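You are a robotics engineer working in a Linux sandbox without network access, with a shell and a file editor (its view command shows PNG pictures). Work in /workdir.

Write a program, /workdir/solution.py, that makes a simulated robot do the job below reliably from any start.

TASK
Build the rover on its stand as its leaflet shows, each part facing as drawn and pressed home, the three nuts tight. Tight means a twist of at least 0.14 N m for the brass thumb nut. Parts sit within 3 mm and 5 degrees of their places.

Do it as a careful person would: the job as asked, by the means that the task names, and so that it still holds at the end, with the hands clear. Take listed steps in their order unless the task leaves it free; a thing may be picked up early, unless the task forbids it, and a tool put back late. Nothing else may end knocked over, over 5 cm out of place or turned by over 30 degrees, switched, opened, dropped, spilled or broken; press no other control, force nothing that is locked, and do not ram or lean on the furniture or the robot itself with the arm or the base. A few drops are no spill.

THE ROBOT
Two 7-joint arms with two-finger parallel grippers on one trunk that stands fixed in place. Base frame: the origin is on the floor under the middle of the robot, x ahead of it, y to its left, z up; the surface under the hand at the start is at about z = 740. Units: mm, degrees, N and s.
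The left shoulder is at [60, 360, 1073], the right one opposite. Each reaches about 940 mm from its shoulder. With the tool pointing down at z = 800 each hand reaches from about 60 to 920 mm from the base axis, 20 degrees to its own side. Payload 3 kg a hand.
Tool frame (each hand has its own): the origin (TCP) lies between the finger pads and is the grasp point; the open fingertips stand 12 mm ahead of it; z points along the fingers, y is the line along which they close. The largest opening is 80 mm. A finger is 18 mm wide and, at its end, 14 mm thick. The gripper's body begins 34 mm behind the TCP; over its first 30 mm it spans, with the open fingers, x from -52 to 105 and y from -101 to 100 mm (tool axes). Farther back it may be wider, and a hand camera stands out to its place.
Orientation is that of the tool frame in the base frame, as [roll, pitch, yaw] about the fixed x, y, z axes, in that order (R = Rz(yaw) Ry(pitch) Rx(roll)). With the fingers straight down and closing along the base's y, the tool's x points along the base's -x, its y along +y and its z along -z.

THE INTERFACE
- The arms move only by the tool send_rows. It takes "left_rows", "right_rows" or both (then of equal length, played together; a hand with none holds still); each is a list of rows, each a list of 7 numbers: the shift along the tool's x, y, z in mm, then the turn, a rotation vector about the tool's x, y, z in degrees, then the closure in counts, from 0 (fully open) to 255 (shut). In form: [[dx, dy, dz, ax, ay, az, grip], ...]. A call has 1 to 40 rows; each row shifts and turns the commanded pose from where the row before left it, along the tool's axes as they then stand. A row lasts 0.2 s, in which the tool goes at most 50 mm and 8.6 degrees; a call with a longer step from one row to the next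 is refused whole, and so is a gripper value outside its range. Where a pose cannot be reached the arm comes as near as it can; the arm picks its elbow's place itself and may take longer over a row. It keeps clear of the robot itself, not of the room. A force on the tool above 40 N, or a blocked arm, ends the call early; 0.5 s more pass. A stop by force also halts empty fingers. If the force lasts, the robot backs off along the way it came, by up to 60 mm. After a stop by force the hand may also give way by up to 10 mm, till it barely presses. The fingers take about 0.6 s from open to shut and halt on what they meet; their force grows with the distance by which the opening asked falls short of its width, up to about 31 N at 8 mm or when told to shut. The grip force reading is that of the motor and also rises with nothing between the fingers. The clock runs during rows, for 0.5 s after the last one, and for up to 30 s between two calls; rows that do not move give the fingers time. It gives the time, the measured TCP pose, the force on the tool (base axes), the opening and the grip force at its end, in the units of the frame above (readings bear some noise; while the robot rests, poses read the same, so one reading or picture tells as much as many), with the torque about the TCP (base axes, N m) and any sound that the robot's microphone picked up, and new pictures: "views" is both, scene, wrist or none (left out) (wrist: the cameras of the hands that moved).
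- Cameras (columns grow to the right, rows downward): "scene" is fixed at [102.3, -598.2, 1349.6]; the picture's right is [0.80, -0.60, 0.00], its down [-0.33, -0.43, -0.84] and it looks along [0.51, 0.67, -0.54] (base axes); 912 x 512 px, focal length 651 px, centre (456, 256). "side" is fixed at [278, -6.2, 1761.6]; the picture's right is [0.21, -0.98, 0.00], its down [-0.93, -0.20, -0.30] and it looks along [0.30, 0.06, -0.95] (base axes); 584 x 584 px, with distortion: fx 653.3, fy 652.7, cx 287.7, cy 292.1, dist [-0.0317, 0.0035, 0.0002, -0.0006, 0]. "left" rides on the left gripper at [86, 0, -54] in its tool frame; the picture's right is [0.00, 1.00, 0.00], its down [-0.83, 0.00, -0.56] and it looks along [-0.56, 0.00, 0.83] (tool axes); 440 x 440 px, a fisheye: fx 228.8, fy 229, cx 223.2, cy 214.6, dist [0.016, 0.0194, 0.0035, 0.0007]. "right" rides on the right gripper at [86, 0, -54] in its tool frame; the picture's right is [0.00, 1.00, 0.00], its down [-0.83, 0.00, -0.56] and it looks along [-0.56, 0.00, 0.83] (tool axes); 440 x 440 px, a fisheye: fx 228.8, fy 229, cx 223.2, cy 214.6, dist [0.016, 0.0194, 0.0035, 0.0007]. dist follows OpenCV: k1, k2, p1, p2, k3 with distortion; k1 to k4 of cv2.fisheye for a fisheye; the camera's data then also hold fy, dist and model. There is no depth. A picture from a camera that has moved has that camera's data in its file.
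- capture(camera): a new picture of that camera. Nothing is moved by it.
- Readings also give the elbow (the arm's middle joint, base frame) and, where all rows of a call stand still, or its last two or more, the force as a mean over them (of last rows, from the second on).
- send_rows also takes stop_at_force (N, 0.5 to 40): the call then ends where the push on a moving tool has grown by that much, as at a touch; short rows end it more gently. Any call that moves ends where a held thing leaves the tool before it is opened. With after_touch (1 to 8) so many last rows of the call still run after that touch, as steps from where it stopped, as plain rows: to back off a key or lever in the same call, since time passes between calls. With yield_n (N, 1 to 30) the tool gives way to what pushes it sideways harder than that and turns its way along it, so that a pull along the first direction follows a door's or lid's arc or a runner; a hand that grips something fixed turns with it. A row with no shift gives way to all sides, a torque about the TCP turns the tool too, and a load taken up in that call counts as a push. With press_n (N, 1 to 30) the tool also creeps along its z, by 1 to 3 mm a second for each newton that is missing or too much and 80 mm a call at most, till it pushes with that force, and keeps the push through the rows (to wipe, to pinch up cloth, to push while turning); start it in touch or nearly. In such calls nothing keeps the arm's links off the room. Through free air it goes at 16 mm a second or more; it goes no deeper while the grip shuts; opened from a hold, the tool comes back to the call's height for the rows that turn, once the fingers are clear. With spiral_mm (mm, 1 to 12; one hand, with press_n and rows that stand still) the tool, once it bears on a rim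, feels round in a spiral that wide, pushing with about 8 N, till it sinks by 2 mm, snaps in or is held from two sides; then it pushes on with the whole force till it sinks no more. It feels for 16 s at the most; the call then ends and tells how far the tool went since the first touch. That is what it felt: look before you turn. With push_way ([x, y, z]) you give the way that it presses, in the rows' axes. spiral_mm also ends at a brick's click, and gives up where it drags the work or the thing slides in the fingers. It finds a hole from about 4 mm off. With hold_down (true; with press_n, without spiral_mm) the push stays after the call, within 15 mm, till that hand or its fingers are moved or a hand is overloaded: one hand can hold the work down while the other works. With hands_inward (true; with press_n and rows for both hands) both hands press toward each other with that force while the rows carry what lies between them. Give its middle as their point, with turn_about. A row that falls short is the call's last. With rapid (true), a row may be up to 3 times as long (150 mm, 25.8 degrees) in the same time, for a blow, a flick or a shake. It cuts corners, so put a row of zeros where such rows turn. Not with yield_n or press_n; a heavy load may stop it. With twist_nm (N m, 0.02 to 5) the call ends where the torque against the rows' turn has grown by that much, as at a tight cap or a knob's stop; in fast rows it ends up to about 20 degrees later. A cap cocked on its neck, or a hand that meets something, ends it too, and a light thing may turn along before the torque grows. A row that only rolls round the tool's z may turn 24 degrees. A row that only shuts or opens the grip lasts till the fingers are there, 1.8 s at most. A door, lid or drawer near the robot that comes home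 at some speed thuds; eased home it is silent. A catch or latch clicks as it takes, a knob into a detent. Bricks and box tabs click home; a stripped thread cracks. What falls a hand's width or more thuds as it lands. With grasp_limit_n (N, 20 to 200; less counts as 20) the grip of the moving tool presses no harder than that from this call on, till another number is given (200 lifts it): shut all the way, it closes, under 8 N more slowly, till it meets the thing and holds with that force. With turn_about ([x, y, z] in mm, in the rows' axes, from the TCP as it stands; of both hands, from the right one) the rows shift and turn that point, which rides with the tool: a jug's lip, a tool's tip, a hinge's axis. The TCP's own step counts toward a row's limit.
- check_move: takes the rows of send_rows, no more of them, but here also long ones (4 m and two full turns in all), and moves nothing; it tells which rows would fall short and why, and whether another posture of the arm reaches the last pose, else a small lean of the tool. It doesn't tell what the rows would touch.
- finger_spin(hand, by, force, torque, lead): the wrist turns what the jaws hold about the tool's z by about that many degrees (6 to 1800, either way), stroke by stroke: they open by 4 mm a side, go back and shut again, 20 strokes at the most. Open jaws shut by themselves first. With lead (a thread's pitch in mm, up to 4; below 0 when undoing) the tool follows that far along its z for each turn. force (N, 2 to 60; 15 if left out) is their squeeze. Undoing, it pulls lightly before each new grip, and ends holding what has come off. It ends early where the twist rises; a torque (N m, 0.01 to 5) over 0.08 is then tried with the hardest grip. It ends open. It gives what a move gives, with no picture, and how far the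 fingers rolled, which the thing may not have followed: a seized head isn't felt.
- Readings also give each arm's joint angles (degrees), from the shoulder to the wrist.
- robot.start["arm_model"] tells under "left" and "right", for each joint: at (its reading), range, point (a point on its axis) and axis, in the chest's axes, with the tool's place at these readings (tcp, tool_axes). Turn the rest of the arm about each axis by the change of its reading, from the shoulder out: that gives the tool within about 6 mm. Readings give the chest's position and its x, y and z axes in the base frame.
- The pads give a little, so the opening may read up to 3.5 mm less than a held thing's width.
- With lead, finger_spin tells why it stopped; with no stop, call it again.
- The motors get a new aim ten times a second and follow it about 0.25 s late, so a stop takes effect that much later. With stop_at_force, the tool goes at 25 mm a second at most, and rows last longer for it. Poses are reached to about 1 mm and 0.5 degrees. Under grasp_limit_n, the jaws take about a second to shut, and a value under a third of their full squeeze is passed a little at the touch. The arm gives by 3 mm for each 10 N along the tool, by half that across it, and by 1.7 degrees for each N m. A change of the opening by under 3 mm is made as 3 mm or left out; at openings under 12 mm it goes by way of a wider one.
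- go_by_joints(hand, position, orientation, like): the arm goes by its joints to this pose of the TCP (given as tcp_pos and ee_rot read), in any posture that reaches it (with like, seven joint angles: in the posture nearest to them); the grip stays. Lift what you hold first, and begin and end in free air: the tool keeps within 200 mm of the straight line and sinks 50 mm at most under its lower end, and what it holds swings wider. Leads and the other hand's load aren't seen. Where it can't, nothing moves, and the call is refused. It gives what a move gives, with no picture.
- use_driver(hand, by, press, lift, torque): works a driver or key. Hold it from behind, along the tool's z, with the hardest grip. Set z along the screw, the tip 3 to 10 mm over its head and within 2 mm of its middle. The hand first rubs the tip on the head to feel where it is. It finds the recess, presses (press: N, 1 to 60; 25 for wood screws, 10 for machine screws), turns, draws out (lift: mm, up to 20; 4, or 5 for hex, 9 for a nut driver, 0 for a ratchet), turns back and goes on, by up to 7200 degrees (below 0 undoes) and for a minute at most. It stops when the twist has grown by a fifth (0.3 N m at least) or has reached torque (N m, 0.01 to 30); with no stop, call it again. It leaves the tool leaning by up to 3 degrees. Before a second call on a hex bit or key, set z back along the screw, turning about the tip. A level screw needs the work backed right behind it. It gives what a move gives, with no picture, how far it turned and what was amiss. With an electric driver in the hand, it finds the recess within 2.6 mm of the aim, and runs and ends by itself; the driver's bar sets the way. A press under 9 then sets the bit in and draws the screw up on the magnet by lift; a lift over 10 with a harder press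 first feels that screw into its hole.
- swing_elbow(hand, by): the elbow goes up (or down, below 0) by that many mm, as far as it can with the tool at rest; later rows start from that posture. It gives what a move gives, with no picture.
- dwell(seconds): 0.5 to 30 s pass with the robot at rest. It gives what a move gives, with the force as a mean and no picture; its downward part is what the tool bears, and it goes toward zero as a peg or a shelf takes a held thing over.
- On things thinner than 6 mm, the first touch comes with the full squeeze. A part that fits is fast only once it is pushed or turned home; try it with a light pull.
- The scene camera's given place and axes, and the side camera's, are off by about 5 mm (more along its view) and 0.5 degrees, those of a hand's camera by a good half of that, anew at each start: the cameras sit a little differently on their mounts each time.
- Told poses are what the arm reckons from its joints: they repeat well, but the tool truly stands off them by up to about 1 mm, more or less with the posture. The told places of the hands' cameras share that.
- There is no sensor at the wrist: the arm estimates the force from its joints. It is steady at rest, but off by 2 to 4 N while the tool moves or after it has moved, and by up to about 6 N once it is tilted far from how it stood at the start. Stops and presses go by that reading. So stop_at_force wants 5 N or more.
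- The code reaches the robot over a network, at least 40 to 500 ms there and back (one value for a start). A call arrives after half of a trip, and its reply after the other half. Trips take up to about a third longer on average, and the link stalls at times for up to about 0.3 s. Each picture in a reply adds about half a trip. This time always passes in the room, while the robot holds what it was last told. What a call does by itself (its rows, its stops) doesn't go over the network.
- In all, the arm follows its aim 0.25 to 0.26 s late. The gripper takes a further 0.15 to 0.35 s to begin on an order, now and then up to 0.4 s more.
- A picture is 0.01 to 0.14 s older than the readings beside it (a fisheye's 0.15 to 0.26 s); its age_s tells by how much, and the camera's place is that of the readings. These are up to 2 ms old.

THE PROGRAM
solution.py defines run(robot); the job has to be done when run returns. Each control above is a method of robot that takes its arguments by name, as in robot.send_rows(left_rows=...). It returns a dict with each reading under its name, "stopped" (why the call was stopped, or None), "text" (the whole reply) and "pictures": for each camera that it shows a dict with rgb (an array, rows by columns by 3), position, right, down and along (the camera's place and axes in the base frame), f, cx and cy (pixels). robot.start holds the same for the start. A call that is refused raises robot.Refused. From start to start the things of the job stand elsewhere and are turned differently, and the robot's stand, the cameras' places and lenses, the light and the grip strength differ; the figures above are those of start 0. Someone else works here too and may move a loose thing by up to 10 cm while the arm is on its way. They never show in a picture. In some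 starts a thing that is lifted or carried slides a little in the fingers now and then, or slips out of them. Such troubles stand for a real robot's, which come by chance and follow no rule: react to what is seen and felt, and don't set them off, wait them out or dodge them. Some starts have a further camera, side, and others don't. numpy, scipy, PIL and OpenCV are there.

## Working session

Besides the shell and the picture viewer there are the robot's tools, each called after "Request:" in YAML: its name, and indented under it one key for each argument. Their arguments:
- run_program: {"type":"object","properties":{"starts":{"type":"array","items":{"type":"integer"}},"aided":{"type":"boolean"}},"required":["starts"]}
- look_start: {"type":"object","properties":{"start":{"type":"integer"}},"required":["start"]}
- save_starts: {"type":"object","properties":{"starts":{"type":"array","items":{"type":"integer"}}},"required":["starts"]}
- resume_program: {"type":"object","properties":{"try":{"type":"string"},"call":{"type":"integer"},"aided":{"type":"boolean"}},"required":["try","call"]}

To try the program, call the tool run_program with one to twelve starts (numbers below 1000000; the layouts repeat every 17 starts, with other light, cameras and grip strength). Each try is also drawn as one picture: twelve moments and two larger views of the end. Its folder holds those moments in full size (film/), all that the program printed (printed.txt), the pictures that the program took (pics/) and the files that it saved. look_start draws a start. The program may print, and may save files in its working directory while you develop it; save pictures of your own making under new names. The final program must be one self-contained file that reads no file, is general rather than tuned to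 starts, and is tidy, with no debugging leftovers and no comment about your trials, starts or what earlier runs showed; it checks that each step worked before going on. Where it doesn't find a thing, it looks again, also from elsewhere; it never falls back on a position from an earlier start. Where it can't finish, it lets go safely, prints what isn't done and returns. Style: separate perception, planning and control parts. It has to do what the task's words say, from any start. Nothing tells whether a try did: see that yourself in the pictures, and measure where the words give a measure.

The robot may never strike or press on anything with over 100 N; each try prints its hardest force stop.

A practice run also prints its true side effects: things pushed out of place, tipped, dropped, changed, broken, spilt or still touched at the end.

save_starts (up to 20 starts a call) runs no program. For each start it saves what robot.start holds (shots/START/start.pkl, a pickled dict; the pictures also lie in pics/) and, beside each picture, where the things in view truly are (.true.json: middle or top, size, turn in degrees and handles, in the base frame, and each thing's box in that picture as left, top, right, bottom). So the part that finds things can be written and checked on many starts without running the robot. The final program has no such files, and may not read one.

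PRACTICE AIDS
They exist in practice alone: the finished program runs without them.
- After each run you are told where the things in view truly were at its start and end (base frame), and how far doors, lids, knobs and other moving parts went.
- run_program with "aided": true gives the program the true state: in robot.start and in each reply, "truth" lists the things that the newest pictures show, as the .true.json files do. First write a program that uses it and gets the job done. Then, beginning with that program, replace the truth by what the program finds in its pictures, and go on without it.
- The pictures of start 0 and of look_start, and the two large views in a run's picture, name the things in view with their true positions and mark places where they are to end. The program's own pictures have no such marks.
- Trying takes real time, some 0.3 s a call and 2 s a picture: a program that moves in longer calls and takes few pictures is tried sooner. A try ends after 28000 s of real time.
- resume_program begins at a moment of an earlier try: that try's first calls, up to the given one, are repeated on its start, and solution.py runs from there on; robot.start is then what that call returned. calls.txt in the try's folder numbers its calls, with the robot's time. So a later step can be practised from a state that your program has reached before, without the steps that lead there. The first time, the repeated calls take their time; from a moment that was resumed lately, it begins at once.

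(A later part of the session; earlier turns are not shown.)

```bash
cd /workdir; cat src/h_job.py src/z_dev.py
```

```text
# ----------------------------------------------------------------------------
# Control: the job
# ----------------------------------------------------------------------------


class Builder:
    ATTEMPTS = 12
    THREAD_PITCH, TIGHT = 1.25, 0.14

    def __init__(self, robot):
        self.robot = robot
        self.arms = {side: Arm(robot, side) for side in ("left", "right")}
        _CAMS.update({side: arm.camera for side, arm in self.arms.items()})  #dev
        self.work, self.shunned, self.last_seen, self.thread, self.trouble = None, [], {}, 0.0, ""
        self.chance = np.random.default_rng(0)

    # Moving about

    def planner(self, without=(), fitted=None):
        relief = Relief(self.work.bench, self.work.scene(without, fitted))
        return Planner({side: arm.linkage for side, arm in self.arms.items()}, relief, self.shunned)

    def use(self, side):
        """One arm, with the other out of its way."""
        for arm in self.arms.values():
            if arm.side != side or arm.askew():
                self.park(arm)
        self.arms[side].parked = False
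        return self.arms[side]

    def park(self, arm):
        if not arm.parked:
            self.travel(arm, tool_pose((430, -arm.linkage.sense * 600, 1030), 180 - arm.linkage.sense * 25))
            arm.straighten()
            arm.parked = True
        return True

    def legs(self, arm, goal):
        if self.work is None:
            return [arm.linkage.sweep(arm.aim, goal, arm.joints[6])]
        points = [HAND_POINTS, finger_points(round(max(arm.width, arm.opening)))]
        points += [carry(arm.load.pose, cloud(arm.load.kind, 4))] if arm.load else []
        return self.planner().route(arm.side, arm.aim, goal, arm.joints[6], np.vstack(points))

    def travel(self, arm, goal):
        for _ in range(3):
            if all(arm.move(*leg, step=45 if len(leg) > 1 else 30) for leg in self.legs(arm, goal)):
                if apart(arm.aim, arm.pose)[0] > 1.3:
                    arm.settle(goal, 1.3)
                return
            if length(arm.force) > 12:
                arm.rise(30)
                break
        raise Setback("the arm fell short")

    def look(self, side, point, yaw=180, tilt=15, ahead=190):
        """A list with a view of a point, or with none where the arm can't get one."""
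        relief = self.work and self.planner().relief
        for pose in self.arms[side].linkage.vantages(np.asarray(point, float), yaw, tilt, ahead):
            if not relief or relief.room(carry(pose, HAND_POINTS) - 15 * UP, 10) == 10:
                arm = self.use(side)
                self.attempt(self.travel, arm, pose)
                return [arm.view()]
        return []

    def nearer_side(self, point):
        return min(self.arms, key=lambda side: length(point - self.arms[side].linkage.shoulder) + 40 * self.arms[side].parked)

    def sides(self):
        """Both arms' names, the one at work first."""
        return sorted(self.arms, key=lambda side: self.arms[side].parked)

    # Finding things

    def sweep_bench(self, side, middle):
        """Views of one arm's side of the bench."""
        sense, spots = -self.arms[side].linkage.sense, ((-30, 100, 290), (60, 190, 190), (-140, 170, 190))
        return sum((self.look(side, (middle[0] + x, middle[1] + sense * y, BENCH_TOP), ahead=ahead) for x, y, ahead in spots), [])

    def look_for_chassis(self):
        for side, (x, y) in itertools.product(self.arms, ((650, 100), (650, 0), (560, 260))):
            spot = x, -self.arms[side].linkage.sense * y, BENCH_TOP
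            for view in self.look(side, spot, ahead=290):
                guess = find_chassis(Sight(view), spot)
                if guess is not None:
                    return guess
        raise Setback("the chassis isn't found")

    def survey(self):
        guess, views, close = self.look_for_chassis(), [], []
        for side in self.sides():
            sense, wide = self.arms[side].linkage.sense, self.sweep_bench(side, guess[:3, 3])
            ways = (180 + sense * 90, 0), (180, 0), (180 - sense * 90, 20)
            around = sum((self.look(side, guess[:3, 3], yaw, tilt, 115) for yaw, tilt in ways), [])
            views, close = views + wide + around, close + wide[:1] + around
        sights = [Sight(view) for view in views]
        self.work = Workplace(sights, close, guess)
        log('chassis', six(self.work.chassis), 'stand', six(self.work.stand), [arm.camera.mount for arm in self.arms.values()])  #dev
        self.work.take_stock(sights, self.work.stand[:3, 3], 380)
        if any(self.work.missing(step.kind) for step in STEPS):
            self.search_bench()
        return True

    def look_for(self, kind):
        """Search where a part was last seen, then all over the bench."""
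        work, spot = self.work, self.last_seen.pop(kind, None)
        missing = work.missing(kind)
        if spot is not None:
            spot, side, sights = np.r_[spot[:2], BENCH_TOP], self.nearer_side(spot), []
            for yaw, ahead in (180, 190), (110, 150), (250, 150):
                sights += [Sight(view) for view in self.look(side, spot, yaw, 10, ahead)]
                if len(sights) > 1:
                    work.take_stock(sights, spot, 190, 440, [kind])
                if work.missing(kind) < missing:
                    return
        self.search_bench()

    def search_bench(self):
        middle, views = self.work.stand[:3, 3] + np.r_[self.chance.uniform(-30, 30, 2), 0], []
        for side in self.sides():
            sense = -self.arms[side].linkage.sense
            views += self.sweep_bench(side, middle)
            for x, y, yaw in (-140, 20, 180), (20, 100, 180 - sense * 70), (-30, 300, 180):
                views += self.look(side, (middle[0] + x, middle[1] + sense * y, BENCH_TOP), yaw, 10, 150)
        self.work.take_stock([Sight(view) for view in views], middle, 450, 440)

    def lose(self, find, impostor=False):
        self.work.loose.remove(find)
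        self.last_seen[find.kind] = find.pose[:3, 3]
        if impostor:
            self.work.impostors.append((find.kind, find.pose))

    def check_neighbours(self, arm, find):
        view = arm.view()
        sight = Sight(view)
        for other in self.work.loose[:]:
            near = other is not find and apart(other.pose, find.pose)[0] < 200
            if near and sight.worth(SHAPES[other.kind], other.pose) > 0 and not self.work.confirm(other, view):
                self.lose(other)

    # Taking, carrying and setting down

    def ways(self, step):
        """The further poses that the tool takes at a seat, as changes in the base frame."""
        if step.kind == "nut":
            return [spun(np.eye(4), self.work.seat(step)[:3, 3], angle) for angle in (-30, -60)]
        return [shift(*-self.work.way(step) * (step.entry + 8))] if step.kind == "wheel" else []

    def choose(self, step):
        """A loose part for a step, its transfer, and whether that leads straight to the seat."""
        options, seat, ways = [], self.work.seat(step), self.ways(step)
        for find in sorted(self.work.finds(step.kind), key=lambda find: -find.score):
            doubt, planner = 20 * max(0.0, 0.72 - find.score), self.planner([find])
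            limit = min([cost for cost, *_ in options], default=math.inf) - doubt
            transfer = planner.transfer(step.kind, find.pose, seat, ways, limit)
            options.append((transfer.cost + doubt, find, transfer, planner))
        _, find, transfer, planner = min(options, key=first)
        if transfer.cost > 3 and step.kind != "wheel" and not find.relayed:
            relay = planner.relay(step.kind, find.pose, seat, ways, transfer.cost - 2)
            if relay.cost < math.inf:
                return find, relay, False
        return find, transfer, True

    def take(self, find, transfer):
        """Look at a loose part, close the fingers on it, and check the hold."""
        arm, grasp, pick, planned = self.use(transfer.side), transfer.grasp, transfer.pick, find.pose
        log('take', find.kind, find.pose[:3, 3], transfer.side, f'cost {transfer.cost:.1f} tilt {grasp.tilt} skew {grasp.skew} width {grasp.width:.1f} pick {pick.cost:.1f} open {pick.opening:.0f} place {transfer.place.cost:.1f}', np.round(arm.linkage.posture(pick.tool)), np.round(arm.linkage.posture(transfer.place.tool)))  #dev
        arm.opening = pick.opening
        self.travel(arm, raised(pick.tool, Planner.LOOK_HEIGHT))
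        if not self.work.confirm(find, arm.view()):
            self.lose(find, find.score < 0.7)
            raise Setback("the part isn't where it was")
        change, (distance, angle) = find.pose @ inverse(planned), apart(planned, find.pose)
        if distance > 5 or angle > 6:
            raise Setback("the part has moved")
        tool = change @ pick.tool
        arm.move(raised(tool, 42), step=8)
        if not arm.feel(tool, 5) and apart(arm.pose, tool)[0] > 3:
            self.shunned.append(tool)
            arm.rise()
            self.check_neighbours(arm, find)
            raise Setback("something is in the way of the hand")
        seen = self.work.sighting(find, arm.view(), 2)
        if seen.score < 0.45 or apart(seen.pose, find.pose)[0] > 5.5:
            self.shunned.append(tool)
            arm.rise()
            raise Setback("the part isn't between the fingers")
        arm.jaws(0, 2)
        if arm.empty or not (grasp.skew or -2.8 < arm.width - grasp.width < 1.2):
            self.shunned.append(tool)
            self.lose(find, arm.empty and find.score < 0.7)
            arm.let_go(pick.opening)
            arm.rise()
            raise Setback("the fingers didn't close on the part")
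        x, _, z = (inverse(arm.pose) @ change @ pick.part @ grasp.pose)[:3, 3]
        load = Load(find.kind, grasp, find.pose, shift(x, 0, z) @ inverse(grasp.pose), arm.view())
        keep('taken', load.view, [(SHAPES[load.kind], load.view.tool @ load.pose)])  #dev
        self.work.loose.remove(find)
        arm.load = load
        arm.rise(35)
        return arm

    def check_hold(self, arm):
        """See whether the load has slid in the fingers, and by how much."""
        load, view = arm.load, arm.view()
        slide, score = slide_between(load.view, view, SHAPES[load.kind], load.pose_as_taken)
        load.pose = slide @ load.pose_as_taken
        log('  slide', six(shift(z=-7) @ slide @ shift(z=7))[[0, 2, 4]], 'score', score, 'width', view.width, load.view.width); keep('hover', view, [(SHAPES[load.kind], view.tool @ load.pose)])  #dev
        if score < 0.18 or abs(view.width - load.view.width) > 2.5:
            raise Setback("the part sits badly in the fingers")

    def set_down(self, arm, hold):
        """Lower the load till it rests, let go, and see where it is."""
        find = Find(arm.load.kind, hold.part, 0.9)
        self.travel(arm, raised(hold.tool, 30))
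        arm.feel(raised(hold.tool, -6), 4)
        arm.let_go(max(hold.opening, arm.width + 6))
        find.relayed = True
        self.work.loose.append(find)
        arm.rise()
        view = arm.view()
        if not self.work.confirm(find, view):
            self.lose(find)
            self.work.take_stock([Sight(view)], find.pose[:3, 3], 60, 440, [find.kind])

    def put_aside(self, arm):
        """Set the load down where there is room, however it sits in the fingers."""
        load, planner = arm.load, self.planner()
        grasp = Grasp(inverse(load.pose), arm.width + 1, 0, 0, 0)
        stops = [load.origin] if load.kind == "wheel" else [load.origin] + sum(planner.stops(load.kind), [])
        hold = min((planner.hold(arm.side, grasp, lookalikes(load.kind, stop), planner.PICK_GAPS) for stop in stops), key=price)
        if hold.cost == math.inf:
            hold = Hold(0, load.origin, load.origin @ load.grasp.pose, arm.width + 10)
        self.set_down(arm, hold)

    def move_away(self, find):
        """Take a loose part to a free spot from which it can be fitted later."""
        step = [step for step in STEPS if step.kind == find.kind][-1]
        relay = self.planner([find]).relay(find.kind, find.pose, self.work.seat(step))
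        log('move away', find.kind, relay.cost)  #dev
        if relay.cost < math.inf:
            self.set_down(self.take(find, relay), relay.place)
        return relay.cost < math.inf

    def clear_the_way(self):
        """Move those parts now that the growing rover would hem in."""
        turns = {step.kind: index for index, step in enumerate(STEPS) if step.kind not in ("battery", "wheel")}
        for find in self.work.loose[:]:
            if find in self.work.loose and find.kind in turns and apart(find.pose, self.work.stand)[0] < 200:
                if not self.planner([find], STEPS[:turns[find.kind]]).picks(find.kind, find.pose, 7):
                    self.attempt(self.move_away, find)
                    self.empty_hands()

    def unblock(self, find):
        """Move a neighbour that keeps the hand from a part; failing that, have the part looked at afresh."""
        others = [other for other in self.work.loose if other is not find and other.kind != "wheel"]
        for other in sorted(others, key=lambda other: apart(other.pose, find.pose)[0])[:3]:
            if self.planner([find, other]).picks(find.kind, find.pose) and self.move_away(other):
                return
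        self.lose(find, find.score < 0.7)

    # Fitting parts

    def depth(self, arm, step):
        """How far the load still is from its seat, along the way that it goes in."""
        return (self.work.seat(step) - arm.pose @ arm.load.pose)[:3, 3] @ self.work.way(step)

    def offer(self, arm, step, place):
        """Bring the load just before its seat, allowing for how it sits in the fingers."""
        way, hover = self.work.way(step), step.entry + (8 if step.kind == "wheel" else 14)
        goal = place.part @ inverse(arm.load.pose)
        if apart(arm.aim, goal)[0] > hover + 6 or apart(arm.aim, goal)[1] > 5:
            self.travel(arm, moved(goal, -way * hover))
        self.check_hold(arm)
        goal = place.part @ inverse(arm.load.pose)
        if max(apart(goal, place.tool)) > 3:
            grasp, planner = Grasp(inverse(arm.load.pose), arm.load.grasp.width, 0, 0, 0), self.planner()
            hold = planner.hold(arm.side, grasp, lookalikes(step.kind, self.work.seat(step)), planner.RELEASE_GAPS, self.ways(step))
            log('  replanned hold', hold.cost, place.cost)  #dev
            if hold.cost > place.cost + 3:
                raise Setback("the part has slid too far in the fingers")
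            place, goal = hold, hold.tool
            if max(apart(arm.aim, moved(goal, -way * hover))) > 10:
                self.travel(arm, moved(goal, -way * hover))
        arm.move(moved(goal, -way * hover))
        if not arm.feel(moved(goal, -way * (step.entry + 3)), 4) and self.depth(arm, step) > step.entry + 4.5:
            arm.move(moved(goal, -way * hover), step=6)
            raise Setback("something is in the way of the part")
        arm.settle(moved(goal, -way * (step.entry + 3)))
        return place

    def enter(self, arm, step):
        """Feel the load into its socket or onto its stud, and press it home.  Tells whether it is there."""
        way = self.work.way(step)
        for _ in range(2):
            arm.feel(moved(arm.aim, way * (self.depth(arm, step) + 3)))
            log('  felt', step.name, self.depth(arm, step))  #dev
            if self.depth(arm, step) > step.inside - 0.5 and not arm.snapped:
                arm.spiral(way, 14 if step.snaps else 8, 3.5)
                log('  spiral', step.name, self.depth(arm, step), 'lateral', six(inverse(self.work.seat(step)) @ arm.pose @ arm.load.pose)[:3], arm.snapped)  #dev
            depth = self.depth(arm, step)
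            if step.snaps and (depth < step.inside + 1.2 or arm.snapped):
                arm.push(way, (14, 20, 24, 28, 31, 31))
                log('  pressed', step.name, self.depth(arm, step), arm.snapped)  #dev
                return arm.snapped
            if depth < step.inside or depth > step.entry - 3:
                return depth < step.inside
        return False

    def insert(self, arm, step, place):
        arm.snapped, way = False, self.work.way(step)
        for _ in range(3):
            place = self.offer(arm, step, place)
            if self.enter(arm, step):
                break
            if not arm.feel(moved(arm.aim, way * (self.depth(arm, step) - step.entry - 8)), 4) and self.depth(arm, step) < 1.5:
                break
        else:
            raise Setback("the part doesn't go in")
        if step.kind == "nut":
            self.thread = step.entry
            arm.move(raised(arm.aim, -1.5))
            arm.circle((arm.pose @ arm.load.pose)[:3, 3], 60)
        arm.let_go(place.opening)
        self.work.fitted.append(step)
        arm.rise()

    def fit(self, step):
        """Take a part to its seat, or at least one stage nearer."""
        for kind in list(self.last_seen):
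            if self.work.missing(kind) > 0:
                self.look_for(kind)
        if not self.work.finds(step.kind):
            self.look_for(step.kind)
        if not self.work.finds(step.kind):
            raise Setback("the part isn't found")
        find, transfer, direct = self.choose(step)
        if transfer.cost == math.inf:
            self.unblock(find)
            raise Setback("there is no way to take the part")
        arm = self.take(find, transfer)
        if direct:
            self.insert(arm, step, transfer.place)
        else:
            self.set_down(arm, transfer.place)

    def check_seat(self, step):
        """How far a fitted part is seen from its seat, if at all.  One that turns up elsewhere counts as loose again."""
        work, side, seat = self.work, self.sides()[0], self.work.seat(step)[:3, 3]
        error = work.at_seat(self.arms[side].view(), step)
        for view in self.look(self.nearer_side(seat), seat, ahead=110) if error is None else ():
            error = work.at_seat(view, step)
        if error is None:
            known = len(work.finds(step.kind))
            work.fitted.remove(step)
            self.last_seen[step.kind] = seat
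            self.attempt(self.look_for, step.kind)
            if len(work.finds(step.kind)) > known:
                raise Setback("the part didn't stay in its place")
            work.fitted.append(step)
        return error

    def tighten(self, step):
        """Run a nut down stroke by stroke, and on till it has borne the twist asked for three times running."""
        centre = self.work.seat(step)[:3, 3]
        stroke = self.planner().stroke(centre)
        if stroke.cost == math.inf:
            raise Setback("there is no way to turn the nut")
        log('stroke', stroke.cost, stroke.side, stroke.grasp.tilt, stroke.start, stroke.arc)  #dev
        arm, grasp, firm = self.use(stroke.side), stroke.grasp, 0
        start = shift(*centre) @ turn(z=stroke.start) @ grasp.pose

        def swing(angle, sink=0.0):
            if grasp.tilt:
                arm.circle(centre, angle, sink)
            else:
                arm.move(raised(arm.aim, -sink / 2))
                arm.roll(angle)

        def level():
            return np.clip(self.thread - 0.7, 0, None)

        arm.opening = grasp.width + 6
        self.travel(arm, raised(start, level() + 25))
        free, self.thread = arm.feel(raised(start, level()), 4), max(self.thread, 0)
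        while free and self.thread > -6:
            arm.settle(raised(start, level()), 0.6)
            arm.jaws(0)
            if abs(arm.width - grasp.width + 1) > 2:
                break
            if self.thread <= 0:
                firm = 0 if arm.circle(centre, 40, 0.3, twist_nm=self.TIGHT) else firm + 1
                log('  twist test', firm)  #dev
            turned, arc = wrap(heading(start[:3, 1]) - heading(arm.aim[:3, 1])), min(stroke.arc, 90) if firm else stroke.arc
            height, self.thread = level(), self.thread - self.THREAD_PITCH * arc / 360
            swing(max(arc - turned, 5), height - level() + 0.3)
            held = arm.torque[2]  #dev
            arm.let_go(grasp.width + 6)
            log('  twist', held - arm.torque[2], 'thread', self.thread)  #dev
            if firm == 3:
                arm.rise()
                return
            swing(-arc)
        arm.let_go(grasp.width + 6)
        arm.rise()
        raise Setback("the nut doesn't get tight")

    def finish(self, step):
        """Check a fitted part, and do up a nut."""
        error = self.check_seat(step)
        if step.kind == "nut":
            self.tighten(step)
            error = self.check_seat(step)
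        if error is None or length(error) > 3.5:
            self.thread = 0.0 if error is None else error[2]
            raise Setback("the part isn't seen in its place")
        return True

    # The whole job

    def attempt(self, action, *arguments):
        """What an action gives, or None after a setback."""
        try:
            return action(*arguments)
        except (Setback, self.robot.Refused) as setback:
            log('SETBACK', setback); print(f'setback [{_LOG[1]}]', getattr(arguments[-1] if arguments else 0, 'name', ''), setback)  #dev
            self.trouble = str(setback)
            return None

    def empty_hands(self):
        for arm in self.arms.values():
            for _ in range(3):
                if arm.load and not arm.empty:
                    self.attempt(self.put_aside, arm)
            if arm.load:
                self.last_seen[arm.load.kind], arm.load = arm.pose[:3, 3], None
                if not arm.empty:
                    arm.feel(placed(arm.aim, np.r_[arm.aim[:2, 3], BENCH_TOP]), 5)
                    arm.let_go(arm.width + 10)
                    arm.rise()

    def do(self, step):
        """Whether a step has been done and checked."""
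        checks = 3 if step.kind == "nut" else 1
        for _ in range(self.ATTEMPTS):
            self.empty_hands()
            if step not in self.work.fitted:
                self.attempt(self.fit, step)
            if step in self.work.fitted:
                if self.attempt(self.finish, step):
                    return True
                checks -= step in self.work.fitted
                if not checks:
                    break
        return False

    def build(self):
        if any(self.attempt(self.survey) for _ in range(2)):
            self.clear_the_way()
            for step in STEPS:
                log('=====', step.name)  #dev
                if not self.do(step):
                    if step not in self.work.fitted:
                        break
                    print(f"Not sure of the {step.name}: {self.trouble}.")
                log('DONE', step.name, True)  #dev
        left = [step.name for step in STEPS if self.work is None or step not in self.work.fitted]
        if left:
            print(f"Not done: {', '.join(left)} ({self.trouble}).")
        self.empty_hands()
        for side in self.sides():
            self.attempt(self.park, self.arms[side])


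def run(robot):
    Builder(robot).build()
import os, pickle, re, time
np.set_printoptions(suppress=True, linewidth=220, precision=1)
START = int((re.findall(r'start(\d+)', os.getcwd()) or [0])[-1])
_LOG = [None, 0, 0.0]
def log(*a):
    if _LOG[0] is None: _LOG[0] = open('log.txt', 'a')
    print(f'[{_LOG[1]} t={_LOG[2]:.0f}]', *[f'{x:.2f}' if isinstance(x, float) else x for x in a], file=_LOG[0], flush=True)
def log_call(arm, n, options, distance, angle):
    _LOG[1] += 1; _LOG[2] = arm.reply['t']
    heard = re.findall('heard.*', arm.reply['text'])
    opts = {k: v for k, v in options.items() if k != 'push_way'}
    log('   .', arm.side[0], f'n={n}', opts or '', arm.pose[:3, 3], f'yaw={yaw_and_lean(arm.pose)[0]:.0f} err={distance:.1f}/{angle:.1f} w={arm.width}', 'F', arm.force,
        'T', arm.torque.round(2).tolist(), 'q', np.round(arm.joints).astype(int), (arm.reply['stopped'] or '')[:130], *heard)
_PIC = [0]
def count_picture():
    _PIC[0] += 1; _LOG[1] += 1
def keep(label, view, scene):
    side = 'left' if view.camera is _CAMS.get('left') else 'right'
    rec = dict(label=label, pic=_PIC[0], call=_LOG[1], side=side, tool=view.tool, width=view.width, mount=view.camera.mount, bench=view.camera.bench,
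               scene=[([(s.material, s.pose, s.half, s.round) for s in shape], pose) for shape, pose in scene])
    pickle.dump(rec, open('views.pkl', 'ab')); log('    pic', _PIC[0], label)
_CAMS = {}
```

```bash
cd /workdir; cat dev/lg.sh; cat dev/vw.py; cat dev/rl.py; cat dev/lib.py; cat dev/build.py; for r in runs/012*; do echo "== $r $(tail -1 $r/log.txt | cut -c1-30)"; grep -h SETBACK $r/log.txt | cut -c1-100; done
```

```text
#!/bin/bash
# RUN from to [.]  (with "." the calls too)
f=/workdir/runs/$1/log.txt
if [ "$4" = "." ]; then awk -F'[[ ]' -v a=$2 -v b=$3 '$2>=a && $2<=b' $f | grep -v '   pic ' | sed -e 's/ T \[[^]]*\]//' -e 's/stopped in row/STOP/' -e 's/ (\(left\|right\) hand)//' -e "s/'stop_at_force'/sf/" -e 's/  */ /g' -e 's/the force on the tool changed by as much as was asked.*/touch/' | cut -c1-${5:-190}
else awk -F'[[ ]' -v a=$2 -v b=$3 '$2>=a && $2<=b' $f | grep -v '   pic \|\]    \. ' | sed 's/  */ /g' | cut -c1-170; fi
"""python3 dev/vw.py RUN call[,call..] [full]: seen | drawn for kept views"""
import sys
sys.path.insert(0,'/workdir/dev')
from lib import *
def records(run):
    f=open(f'/workdir/runs/{run}/views.pkl','rb'); out=[]
    while True:
        try: out.append(pickle.load(f))
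        except EOFError: return out
_cams={}
def view_of(run,r):
    fs=sorted((f for f in glob.glob(f'/workdir/runs/{run}/pics/*.png') if '/000_' not in f),key=lambda f:int(f.split('/')[-1].split('_')[0]))
    d=readpic(fs[r['pic']-1])
    cam=_cams.setdefault((run,r['side']),None) or Camera(d); _cams[(run,r['side'])]=cam
    cam.mount=r['mount']; cam.bench=r['bench']
    v=View(cam,d,r['tool'],r['width'])
    scene=[([Solid(MATERIALS[m],p,h,ro) for m,p,h,ro in shape],pose) for shape,pose in r['scene']]
    return v,scene
if __name__=='__main__':
    tiles=[]
    args=sys.argv[1:]; margin=25
    if args[-1].startswith('m'): margin=int(args.pop()[1:])
    for run,calls in zip(args[::2],args[1::2]):
        R=records(run)
        for c in map(int,calls.split(',')):
            r=[r for r in R if r['call']==c][0]
            v,scene=view_of(run,r)
            sc=v.in_camera(list(scene)+[v.fingers]); win=window_around(v.lens,sc[:1],margin)
            cp=Comparison(v,Drawing(v.lens,sc,win,2),0); k=390/max(cp.seen.shape[:2])
            for im in (cp.seen,cp.drawn*(.4+.6*cp.weight[...,None])):
                t=np.zeros((390,390,3),np.uint8); im=cv2.resize((im*140/v.bench[1]).clip(0,255).astype(np.uint8),None,fx=k,fy=k,interpolation=cv2.INTER_CUBIC)[:390,:390]
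                t[:im.shape[0],:im.shape[1]]=im; cv2.putText(t,f"{run[4:]} {c} {r['label']}",(4,14),0,.45,(255,255,0),1); tiles.append(t)
    while len(tiles)%4: tiles.append(np.zeros((390,390,3),np.uint8))
    cv2.imwrite('/workdir/pics/m.png',np.vstack([np.hstack(tiles[i:i+4]) for i in range(0,len(tiles),4)])[...,::-1])
"""offline access to the pictures of a full run"""
exec(open('/workdir/dev/lib.py').read())
def log(*a): pass
def keep(*a): pass
def records(run):
    f=open(f'/workdir/runs/{run}/views.pkl','rb'); out=[]
    while True:
        try: out.append(pickle.load(f))
        except EOFError: return out
def told(d):
    T=shift(*d['position']); T[:3,:3]=Rotation.from_matrix(np.array([d['right'],d['down'],d['along']]).T).as_matrix(); return T
class Run:
    def __init__(s,name):
        s.name=name; s.start=int(name.split('start')[1]); s.dir=f'/workdir/runs/{name}'
        s.files=sorted((f for f in glob.glob(s.dir+'/pics/*.png') if '/000_' not in f),key=lambda f:int(f.split('/')[-1].split('_')[0]))
        s.R=records(name); s.cams={}; s.rel={}; s.text=open(s.dir+'/log.txt').read()
        for r in s.R:
            if r['side'] not in s.cams:
                d=readpic(s.files[r['pic']-1]); c=s.cams[r['side']]=Camera(d); c.mount=r['mount']; c.bench=r['bench']; s.rel[r['side']]=inverse(told(d))@r['tool']
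        m=re.search(r'\[(\d+) t=\d+\] chassis \[([-\d. ]+)\] stand \[([-\d. ]+)\]',s.text); s.survey_end=int(m[1])
        s.chassis,s.stand=(nudge(np.array(m[k].split(),float)) for k in(2,3))
    def num(s,f): return int(f.split('/')[-1].split('_')[0])
    def view(s,f,width=80):
        d=readpic(f); side=f.split('_')[-1][:-4]
        if side not in s.cams: s.cams[side]=Camera(d); s.rel[side]=next(iter(s.rel.values()))
        return View(s.cams[side],d,told(d)@s.rel[side],width)
    def survey(s): return [s.view(f) for f in s.files[:s.count()]]
    def count(s): return s.survey_end-len({int(m) for m in re.findall(r'\[(\d+) t=\d+\]    \. ',s.text) if int(m)<=s.survey_end})
    def rec(s,r):
        v=View(s.cams[r['side']],readpic(s.files[r['pic']-1]),r['tool'],r['width'])
        return v,[([Solid(MATERIALS[m],p,h,ro) for m,p,h,ro in shape],pose) for shape,pose in r['scene']]
    def line(s,call,word): return re.search(rf'\[{call} t=\d+\] +({word}.*)',s.text)[1]
RUNS=[os.path.basename(p) for p in sorted(glob.glob('/workdir/runs/01[0-9]_start*'))] if (os:=__import__('os')) else 0
import sys,glob,pickle,time,re,json,copy
sys.path.insert(0,'/workdir/dev')
for f in sorted(glob.glob('/workdir/src/[a-h]_*.py')): exec(compile(open(f).read(),f,'exec'))
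from mont import mont
np.set_printoptions(suppress=True,linewidth=200,precision=2)
def load7(run):
    L=pickle.load(open(f'/workdir/runs/{run}/log.pkl','rb')); cams={}
    V={}
    for e in L:
        if e['side'] not in cams: cams[e['side']]=Camera(e['pic'])
        v=View(cams[e['side']],e['pic'],e['pose'],e['width']); v.side=e['side']; V[e['label']]=v
    return V,cams
def pair(v,scene,focus=None,size=390):
    sc=v.in_camera(list(scene)+[v.fingers]); win=window_around(v.lens,v.in_camera(focus) if focus else sc[:1],12)
    cp=Comparison(v,Drawing(v.lens,sc,win,2),0); k=size/max(cp.seen.shape[:2])
    return [cv2.resize((im*140/v.bench[1]).clip(0,255).astype(np.uint8),None,fx=k,fy=k,interpolation=cv2.INTER_CUBIC) for im in (cp.seen,cp.drawn*(.4+.6*cp.weight[...,None]))]
LAY=pickle.load(open('/workdir/dev/layouts.pkl','rb'))
KIND={'controller deck':'deck','spacer sleeve':'sleeve','yellow gear motor':'yellow motor','blue gear motor':'blue motor','rover wheel':'wheel','battery':'battery','brass thumb nut':'nut','driver module':'driver','radio module':'radio','range sensor':'sensor'}
R8=[2,4,7,8,9,12,13,14,22]
def truth(start):
    L=LAY[start%17]; w=[t['centre'] for t in L if t['name']=='rover wheel']; C=shift(w[0][0]+75,np.mean([a[1] for a in w]),770); out=[]
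    for t in L:
        k=KIND.get(t['name'])
        if k: out.append((k,shift(*t['centre'][:2],771 if k=='wheel' else 740)@turn(z=t['yaw']+(180 if k=='wheel' else 90))))
    return C,out
def readpic(f):
    d=json.load(open(f[:-4]+'.json')); d['rgb']=cv2.imread(f)[...,::-1].copy(); return d
def load8(start):
    run=f'/workdir/runs/008_start{start}'; L=pickle.load(open(run+'/log.pkl','rb'))
    fs=[f for f in sorted(glob.glob(run+'/pics/*.png')) if '000_' not in f]; cams={}; V=[]
    for e,f in zip(L,fs):
        d=readpic(f)
        if e['side'] not in cams: cams[e['side']]=Camera(d)
        v=View(cams[e['side']],d,e['pose'],e['width']); v.side=e['side']; v.label=e['label']; V.append(v)
    return V,cams
def cal8(st):
    V,cams=load8(st); C,S,m=pickle.load(open('/workdir/dev/cal8.pkl','rb'))[st]
    for s in cams: cams[s].mount=m[s]
    return V,C,S
"""python3 dev/build.py final | dev [extra.py]"""
import sys,glob,re
mode=sys.argv[1]
parts=[open(f).read().strip('\n') for f in sorted(glob.glob('/workdir/src/[a-i]_*.py'))]
text='\n\n\n'.join(parts)+'\n'
if mode=='final':
    text=''.join(l for l in text.splitlines(True) if not l.rstrip().endswith('#dev'))
else:
    text+='\n\n'+open('/workdir/src/z_dev.py').read()
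    for f in sys.argv[2:]: text+='\n\n'+open(f).read()
open('/workdir/solution.py','w').write(text)
compile(text,'solution.py','exec'); print(len(text.splitlines()),'lines')
== runs/012_start120 [850 t=1381]    . r n=15  [ 43
== runs/012_start121 [1189 t=1776]    . r n=2  [ 42
== runs/012_start122 [961 t=1666]    . r n=0 {'join
== runs/012_start123 [862 t=1228]    . r n=2  [ 429
== runs/012_start124 [915 t=1590]    . r n=1  [ 429
[337 t=585] SETBACK the part isn't between the fingers
[341 t=593] SETBACK the part isn't where it was
== runs/012_start125 [944 t=1758]    . r n=2  [ 429
[611 t=1172] SETBACK there is no way to take the part
[621 t=1190] SETBACK there is no way to take the part
[629 t=1204] SETBACK there is no way to take the part
== runs/012_start126 [920 t=1317]    . r n=2  [ 430
== runs/012_start127 [924 t=1413]    . l n=2  [ 429
[119 t=183] SETBACK the part slipped out of the fingers
[196 t=276] SETBACK the part slipped out of the fingers
[295 t=426] SETBACK the part doesn't go in
[373 t=553] SETBACK the part doesn't go in
[451 t=676] SETBACK the part doesn't go in
[526 t=794] SETBACK the part doesn't go in
[602 t=911] SETBACK the part doesn't go in
[679 t=1031] SETBACK the part doesn't go in
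[755 t=1148] SETBACK the part doesn't go in
[833 t=1271] SETBACK the part doesn't go in
[911 t=1395] SETBACK the part doesn't go in
== runs/012_start128 [1088 t=1560]    . r n=2  [ 43
== runs/012_start129 [946 t=1747]    . r n=2  [ 429
== runs/012_start130 [906 t=1300]    . r n=2  [ 430
== runs/012_start131 [1142 t=1657]    . r n=0 {'joi
[221 t=314] SETBACK the part slipped out of the fingers
[956 t=1403] SETBACK something is in the way of the hand
[991 t=1454] SETBACK the part has moved
[1026 t=1496] SETBACK the part has moved
```

```bash
cd /workdir; for r in runs/012*; do echo "== $r spirals $(grep -c '  spiral ' $r/log.txt) twist tests: $(grep 'twist test' $r/log.txt | awk '{printf "%s", $NF}') last twists: $(grep -B12 'DONE.*nut' $r/log.txt | grep '  twist -\?[0-9]' | awk '{printf "%s ", $4}')"; done; ls runs/012_start127 runs/012_start127/film
```

```text
== runs/012_start120 spirals 6 twist tests: 123123123 last twists: 0.18 0.13 0.07 
== runs/012_start121 spirals 5 twist tests: 10123123123 last twists: 0.22 0.23 0.04 
== runs/012_start122 spirals 5 twist tests: 123123123 last twists: 0.13 0.02 0.11 
== runs/012_start123 spirals 5 twist tests: 123123123 last twists: -0.02 0.04 0.20 
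== runs/012_start124 spirals 4 twist tests: 123123123 last twists: 0.11 0.24 0.24 
== runs/012_start125 spirals 5 twist tests: 123123123 last twists: 0.10 0.15 -0.05 
== runs/012_start126 spirals 4 twist tests: 123123123 last twists: 0.11 0.19 0.18 
== runs/012_start127 spirals 27 twist tests:  last twists: 
== runs/012_start128 spirals 4 twist tests: 123123123 last twists: 0.15 -0.07 0.15 
== runs/012_start129 spirals 5 twist tests: 123123123 last twists: 0.07 0.09 0.04 
== runs/012_start130 spirals 3 twist tests: 123123123 last twists: 0.04 0.01 0.08 
== runs/012_start131 spirals 6 twist tests: 12012310123123 last twists: 0.29 0.08 0.28 
runs/012_start127:
calls.txt
film
film.png
log.txt
pics
printed.txt
solution.py
views.pkl

runs/012_start127/film:
00_0s.png
01_38s.png
02_110s.png
03_154s.png
04_221s.png
05_307s.png
06_487s.png
07_671s.png
08_839s.png
09_982s.png
10_1211s.png
11_1413s.png
```

```bash
cd /workdir; dev/lg.sh 012_start127 95 300 | head -90; dev/lg.sh 012_start127 108 125 .; dev/lg.sh 012_start127 186 200 .
```

```text
[98 t=156] felt rear battery 3.53
[101 t=160] pressed rear battery -0.37 True
[105 t=164] seat rear battery 1.00 [-0.1 -0.2 -0. ] rover [ 0.1 0.2 0. -0.1 -0.1 -0.1]
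[105 t=164] DONE rear battery True
[105 t=164] ===== bumper
[105 t=164] take bumper [691.8 346. 740. ] left cost 1.2 tilt 0 skew 0 width 55.6 pick 1.1 open 72 place 0.1 [555. 31. 0. -81.] [561. 35. 0. 31.]
[109 t=169] confirm bumper 1.12 [ 0.9 -0.1 -0.1]
[113 t=174] confirm bumper 0.99 [1.8 0.3 0. ]
[119 t=183] SETBACK the part slipped out of the fingers
[127 t=191] stock bumper []
[131 t=198] stock bumper []
[180 t=252] stock bumper [(0.98, [693.0, 345.0], -83)]
[182 t=257] take bumper [692.5 345.4 740. ] left cost 1.2 tilt 0 skew 0 width 55.6 pick 1.1 open 72 place 0.1 [555. 32. 0. -81.] [561. 35. 0. 31.]
[186 t=262] confirm bumper 1.10 [ 1.2 -0. -0.1]
[190 t=268] confirm bumper 0.98 [1.2 0.1 0.2]
[196 t=276] SETBACK the part slipped out of the fingers
[204 t=284] stock bumper [(0.76, [638.0, 255.0], -16)]
[204 t=284] take bumper [637.6 254.7 740. ] left cost 4.7 tilt 12 skew 30 width 67.0 pick 0.6 open 77 place 0.5 [549. 43. 7. 17.] [462. 30. 20. 37.]
[208 t=291] confirm bumper 0.88 [-1.1 -0.5 -0. ]
[212 t=296] confirm bumper 0.78 [-0.1 0.7 -0.2]
[225 t=313] confirm bumper 0.17 [-9.1 1.6 0.4]
[225 t=313] stock bumper [(0.76, [507.0, 128.0], -61)]
[225 t=313] take bumper [506.8 128.4 740. ] left cost 1.4 tilt 12 skew 0 width 55.6 pick 1.0 open 72 place 0.1 [467. 33. 12. -22.] [600. 52. 7. 24.]
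[229 t=318] confirm bumper 0.89 [-1.2 -0.6 0.1]
[233 t=323] confirm bumper 0.76 [0.1 0.3 0. ]
[244 t=335] slide [0. 0. 0.] score 0.79584074 width 55.30 55.30
[251 t=345] felt bumper 6.15
[252 t=355] spiral bumper 1.60 lateral [-4.5 -0.1 1.6] False
[259 t=363] pressed bumper 1.60 False
[262 t=366] slide [0. 0. 0.] score 0.7597824 width 55.30 55.30
[269 t=375] felt bumper 6.16
[270 t=387] spiral bumper 1.19 lateral [-3.7 -0.4 1.2] False
[277 t=396] pressed bumper 1.19 False
[280 t=398] slide [0. 0. 0.] score 0.7276457 width 55.30 55.30
[286 t=407] felt bumper 5.94
[287 t=416] spiral bumper 1.15 lateral [-5.7 1.5 1.1] False
[294 t=424] pressed bumper 1.15 False
[295 t=426] SETBACK the part doesn't go in
[108 t=169] . l n=1 [691.7 345.2 819.7] yaw=97 err=0.8/0.2 w=71.1 F [2.3 0. 3. ] q [ 4 35 -2 108 2 37 -83] 
[109 t=169] confirm bumper 1.12 [ 0.9 -0.1 -0.1]
[110 t=170] . l n=3 [691.9 344.1 802.2] yaw=97 err=1.1/0.2 w=71.1 F [0.8 0.4 2.2] q [ 4 37 -2 108 2 36 -83] 
[111 t=173] . l n=9 {sf: 7} [691.5 344. 759.9] yaw=97 err=0.8/0.2 w=71.1 F [0.3 0.5 1. ] q [ 3 42 -2 106 2 32 -83] 
[112 t=174] . l n=1 [691.5 343.9 759.8] yaw=97 err=0.7/0.2 w=71.1 F [0.2 0.8 1. ] q [ 3 42 -2 106 2 32 -83] 
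[113 t=174] confirm bumper 0.99 [1.8 0.3 0. ]
[114 t=176] . l n=2 [691.5 343.9 759.8] yaw=97 err=0.7/0.2 w=55.1 F [0.4 0.5 0.9] q [ 3 42 -2 106 2 32 -83] 
[115 t=177] . l n=1 [691.5 343.9 759.8] yaw=97 err=0.7/0.2 w=55.1 F [0.5 0.7 0.9] q [ 3 42 -2 106 2 32 -83] 
[117 t=179] . l n=3 [691.1 343.9 794.6] yaw=97 err=0.9/0.3 w=55.1 F [2.8 1.7 1. ] q [ 3 38 -2 108 2 35 -83] 
[118 t=180] . l n=2 [691.7 343.8 839.7] yaw=97 err=0.5/0.1 w=45.1 F [ 0.8 2.1 -0.2] q [ 3 33 -2 109 2 39 -82] STOP 2: the held thing left the tool; the commanded pose is now the measured one
[119 t=183] . l n=11 [612.9 29.4 830.1] yaw=-180 err=0.6/0.3 w=0.0 F [1.9 1.7 1.5] q [ 43 36 -13 105 12 40 23] 
[119 t=183] SETBACK the part slipped out of the fingers
[120 t=185] . l n=5 [657.9 2.2 923.2] yaw=149 err=0.6/0.2 w=0.0 F [ 1. 2.3 -0.5] q [37 42 -8 78 5 71 -3] 
[121 t=186] . l n=1 [658.6 2.9 923.5] yaw=149 err=0.7/0.1 w=0.0 F [1.4 2.1 0.7] q [37 42 -8 78 5 71 -3] 
[122 t=186] . l n=1 [658.6 2.9 923.6] yaw=149 err=0.7/0.1 w=0.0 F [1.2 2. 0.6] q [37 42 -8 78 5 71 -3] 
[124 t=189] . l n=9 [605. -15.5 883.7] yaw=79 err=0.9/0.2 w=0.0 F [ 1.6 -1.3 3.6] q [ 35 35 2 97 -13 54 -57] 
[125 t=190] . l n=1 [605. -15.5 883.7] yaw=79 err=0.9/0.3 w=0.0 F [ 1.9 -0.8 3.1] q [ 35 35 2 96 -12 54 -56] 
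[186 t=262] confirm bumper 1.10 [ 1.2 -0. -0.1]
[187 t=264] . l n=3 [692.3 343.6 800.9] yaw=97 err=1.1/0.3 w=71.1 F [0.2 1.3 3. ] q [ -1 37 3 108 -3 35 -79] 
[188 t=267] . l n=9 {sf: 7} [691.9 343.1 759. ] yaw=97 err=1.0/0.3 w=71.1 F [1.8 1.2 2.7] q [ -1 42 3 106 -4 32 -79] 
[189 t=268] . l n=1 [691.8 343.1 758.8] yaw=97 err=1.2/0.3 w=71.1 F [1.9 1.2 2.6] q [ -1 42 3 106 -4 32 -79] 
[190 t=268] confirm bumper 0.98 [1.2 0.1 0.2]
[191 t=270] . l n=2 [691.9 343.1 758.8] yaw=97 err=1.1/0.3 w=55.1 F [1.8 1.2 2.7] q [ -1 42 3 106 -4 32 -79] 
[192 t=271] . l n=1 [691.9 343.1 758.8] yaw=97 err=1.1/0.3 w=55.1 F [1.9 1.2 2.7] q [ -1 42 3 106 -4 32 -79] 
[194 t=272] . l n=3 [692. 343.1 793.5] yaw=97 err=1.2/0.4 w=55.1 F [1.4 1.1 0.6] q [ -2 38 3 107 -4 35 -79] 
[195 t=273] . l n=2 [692.5 343.2 838.3] yaw=97 err=1.1/0.4 w=55.1 F [ 0.8 -0.7 -0.9] q [ -2 33 4 108 -4 39 -79] 
[196 t=276] . l n=11 [653. 191.5 838.7] yaw=137 err=166.6/42.7 w=0.0 F [2.6 0.5 1.5] q [ 17 31 -1 112 1 37 -28] STOP 6: the held thing left the tool; the commanded pose is now the measured o
[196 t=276] SETBACK the part slipped out of the fingers
[197 t=277] . l n=4 [703.1 177.3 923.7] yaw=164 err=0.6/0.4 w=0.0 F [1. 1.6 1.2] q [20 36 -6 87 4 67 -2] 
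[198 t=278] . l n=1 [703.3 177.3 923.5] yaw=164 err=0.5/0.2 w=0.0 F [0.9 1.5 0.6] q [20 36 -6 87 4 67 -2] 
[199 t=279] . l n=1 [703.3 177.3 923.5] yaw=164 err=0.5/0.2 w=0.0 F [0.8 1.6 0.5] q [20 36 -6 87 4 67 -2] 
```

View /workdir/runs/012_start127/film.png

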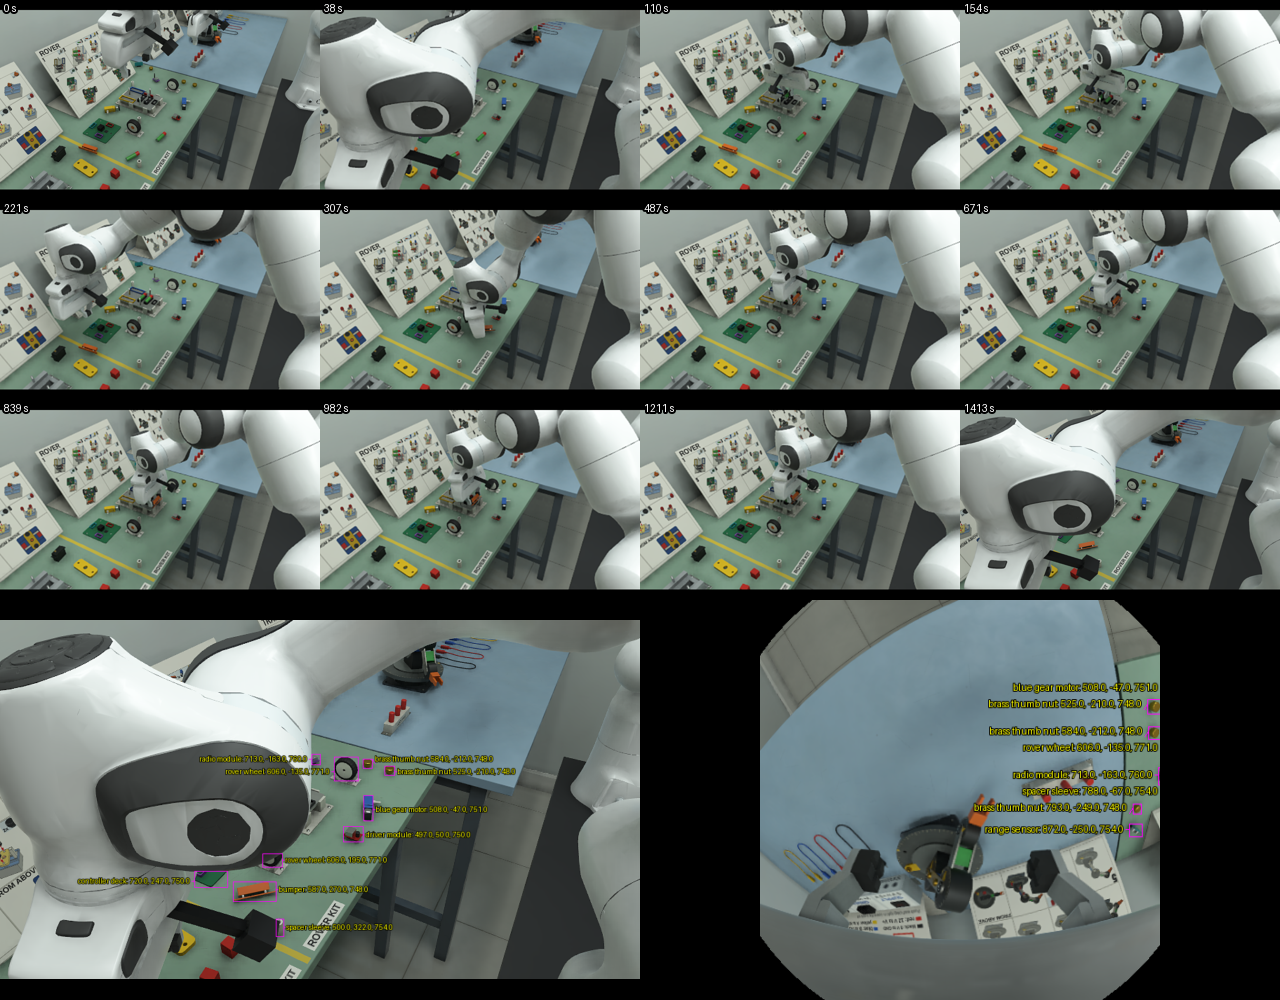

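```bash
cd /workdir; python3 dev/vw.py 012_start127 186,208,212,225,229,233,244,262 m25; dev/lg.sh 012_start127 204 226 .
```

```text
[204 t=284] stock bumper [(0.76, [638.0, 255.0], -16)]
[204 t=284] take bumper [637.6 254.7 740. ] left cost 4.7 tilt 12 skew 30 width 67.0 pick 0.6 open 77 place 0.5 [549. 43. 7. 17.] [462. 30. 20. 37.]
[205 t=289] . l n=13 [638.9 261.3 819.6] yaw=-166 err=0.5/0.3 w=76.8 F [ 0.7 -0.6 1.8] q [ 18 33 -10 110 13 49 13] 
[206 t=290] . l n=1 [639. 261.3 819.5] yaw=-166 err=0.4/0.2 w=76.8 F [0.9 0.6 1.8] q [ 18 33 -10 109 13 49 13] 
[207 t=291] . l n=1 [639. 261.3 819.5] yaw=-166 err=0.4/0.3 w=76.8 F [1. 0.6 2. ] q [ 18 33 -10 109 13 49 13] 
[208 t=291] confirm bumper 0.88 [-1.1 -0.5 -0. ]
[209 t=292] . l n=3 [637.3 261.4 801.6] yaw=-166 err=0.7/0.3 w=76.8 F [-0.4 0. 3.2] q [ 18 35 -9 109 14 47 13] 
[210 t=295] . l n=9 {sf: 7} [637.6 260.9 759.7] yaw=-166 err=0.5/0.2 w=76.8 F [1.3 0.7 1.6] q [ 17 40 -8 108 15 44 12] 
[211 t=296] . l n=1 [637.6 260.9 759.8] yaw=-166 err=0.6/0.3 w=76.8 F [1.3 0.7 1.7] q [ 17 40 -8 108 15 44 12] 
[212 t=296] confirm bumper 0.78 [-0.1 0.7 -0.2]
[213 t=298] . l n=2 [638.8 260.7 761.5] yaw=-166 err=2.6/0.5 w=21.4 F [2.2 0.8 4. ] q [ 17 40 -8 108 15 44 12] 
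[214 t=299] . l n=1 [638.6 260.8 761.5] yaw=-166 err=2.6/0.5 w=21.4 F [1.6 0.8 4. ] q [ 17 40 -8 108 15 44 12] 
[216 t=300] . l n=3 [637.3 260.9 794.1] yaw=-166 err=0.3/0.4 w=21.4 F [2.2 1. 0.3] q [ 17 36 -9 109 14 47 13] 
[217 t=302] . l n=3 [637.3 261.3 864.7] yaw=-166 err=0.6/0.3 w=21.4 F [ 1.2 1.5 -0.7] q [ 18 28 -10 110 11 54 15] 
[218 t=304] . l n=4 [518.2 135.9 864.3] yaw=-150 err=0.8/0.4 w=21.4 F [0.5 1.1 1.4] q [ 30 16 -6 130 17 42 40] 
[219 t=305] . l n=3 [518.8 137.3 788.3] yaw=-150 err=1.2/0.3 w=21.4 F [0. 1.5 0. ] q [ 28 27 -3 128 21 34 36] 
[220 t=307] . l n=9 {sf: 7} [518.5 137.1 761.6] yaw=-150 err=8.5/0.2 w=21.4 F [0.6 2.9 1.8] q [ 28 30 -2 127 22 31 35] STOP 9: touch
[221 t=308] . l n=3 {sf: 7} [518.6 137.1 761.6] yaw=-150 err=8.4/0.2 w=21.4 F [0.9 2. 2.1] q [ 27 30 -2 127 22 31 35] STOP 3: touch
[222 t=310] . l n=2 [518.7 137.1 761.5] yaw=-150 err=0.1/0.4 w=77.4 F [1.1 1.1 0.6] q [ 28 30 -2 128 22 31 35] 
[223 t=312] . l n=5 [518. 136.4 821.3] yaw=-150 err=1.0/0.4 w=77.4 F [2.1 0.8 0.6] q [ 29 22 -4 130 19 37 38] 
[224 t=313] . l n=1 [518.1 136.4 821.3] yaw=-150 err=0.9/0.4 w=77.4 F [2.2 0.8 0.9] q [ 29 22 -4 130 19 37 38] 
[225 t=313] confirm bumper 0.17 [-9.1 1.6 0.4]
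[225 t=313] stock bumper [(0.76, [507.0, 128.0], -61)]
[225 t=313] take bumper [506.8 128.4 740. ] left cost 1.4 tilt 12 skew 0 width 55.6 pick 1.0 open 72 place 0.1 [467. 33. 12. -22.] [600. 52. 7. 24.]
[226 t=316] . l n=12 [508.1 125.7 818.5] yaw=119 err=0.6/0.6 w=71.4 F [2.9 1.2 2.7] q [ 26 23 2 128 -12 40 -23] 
```

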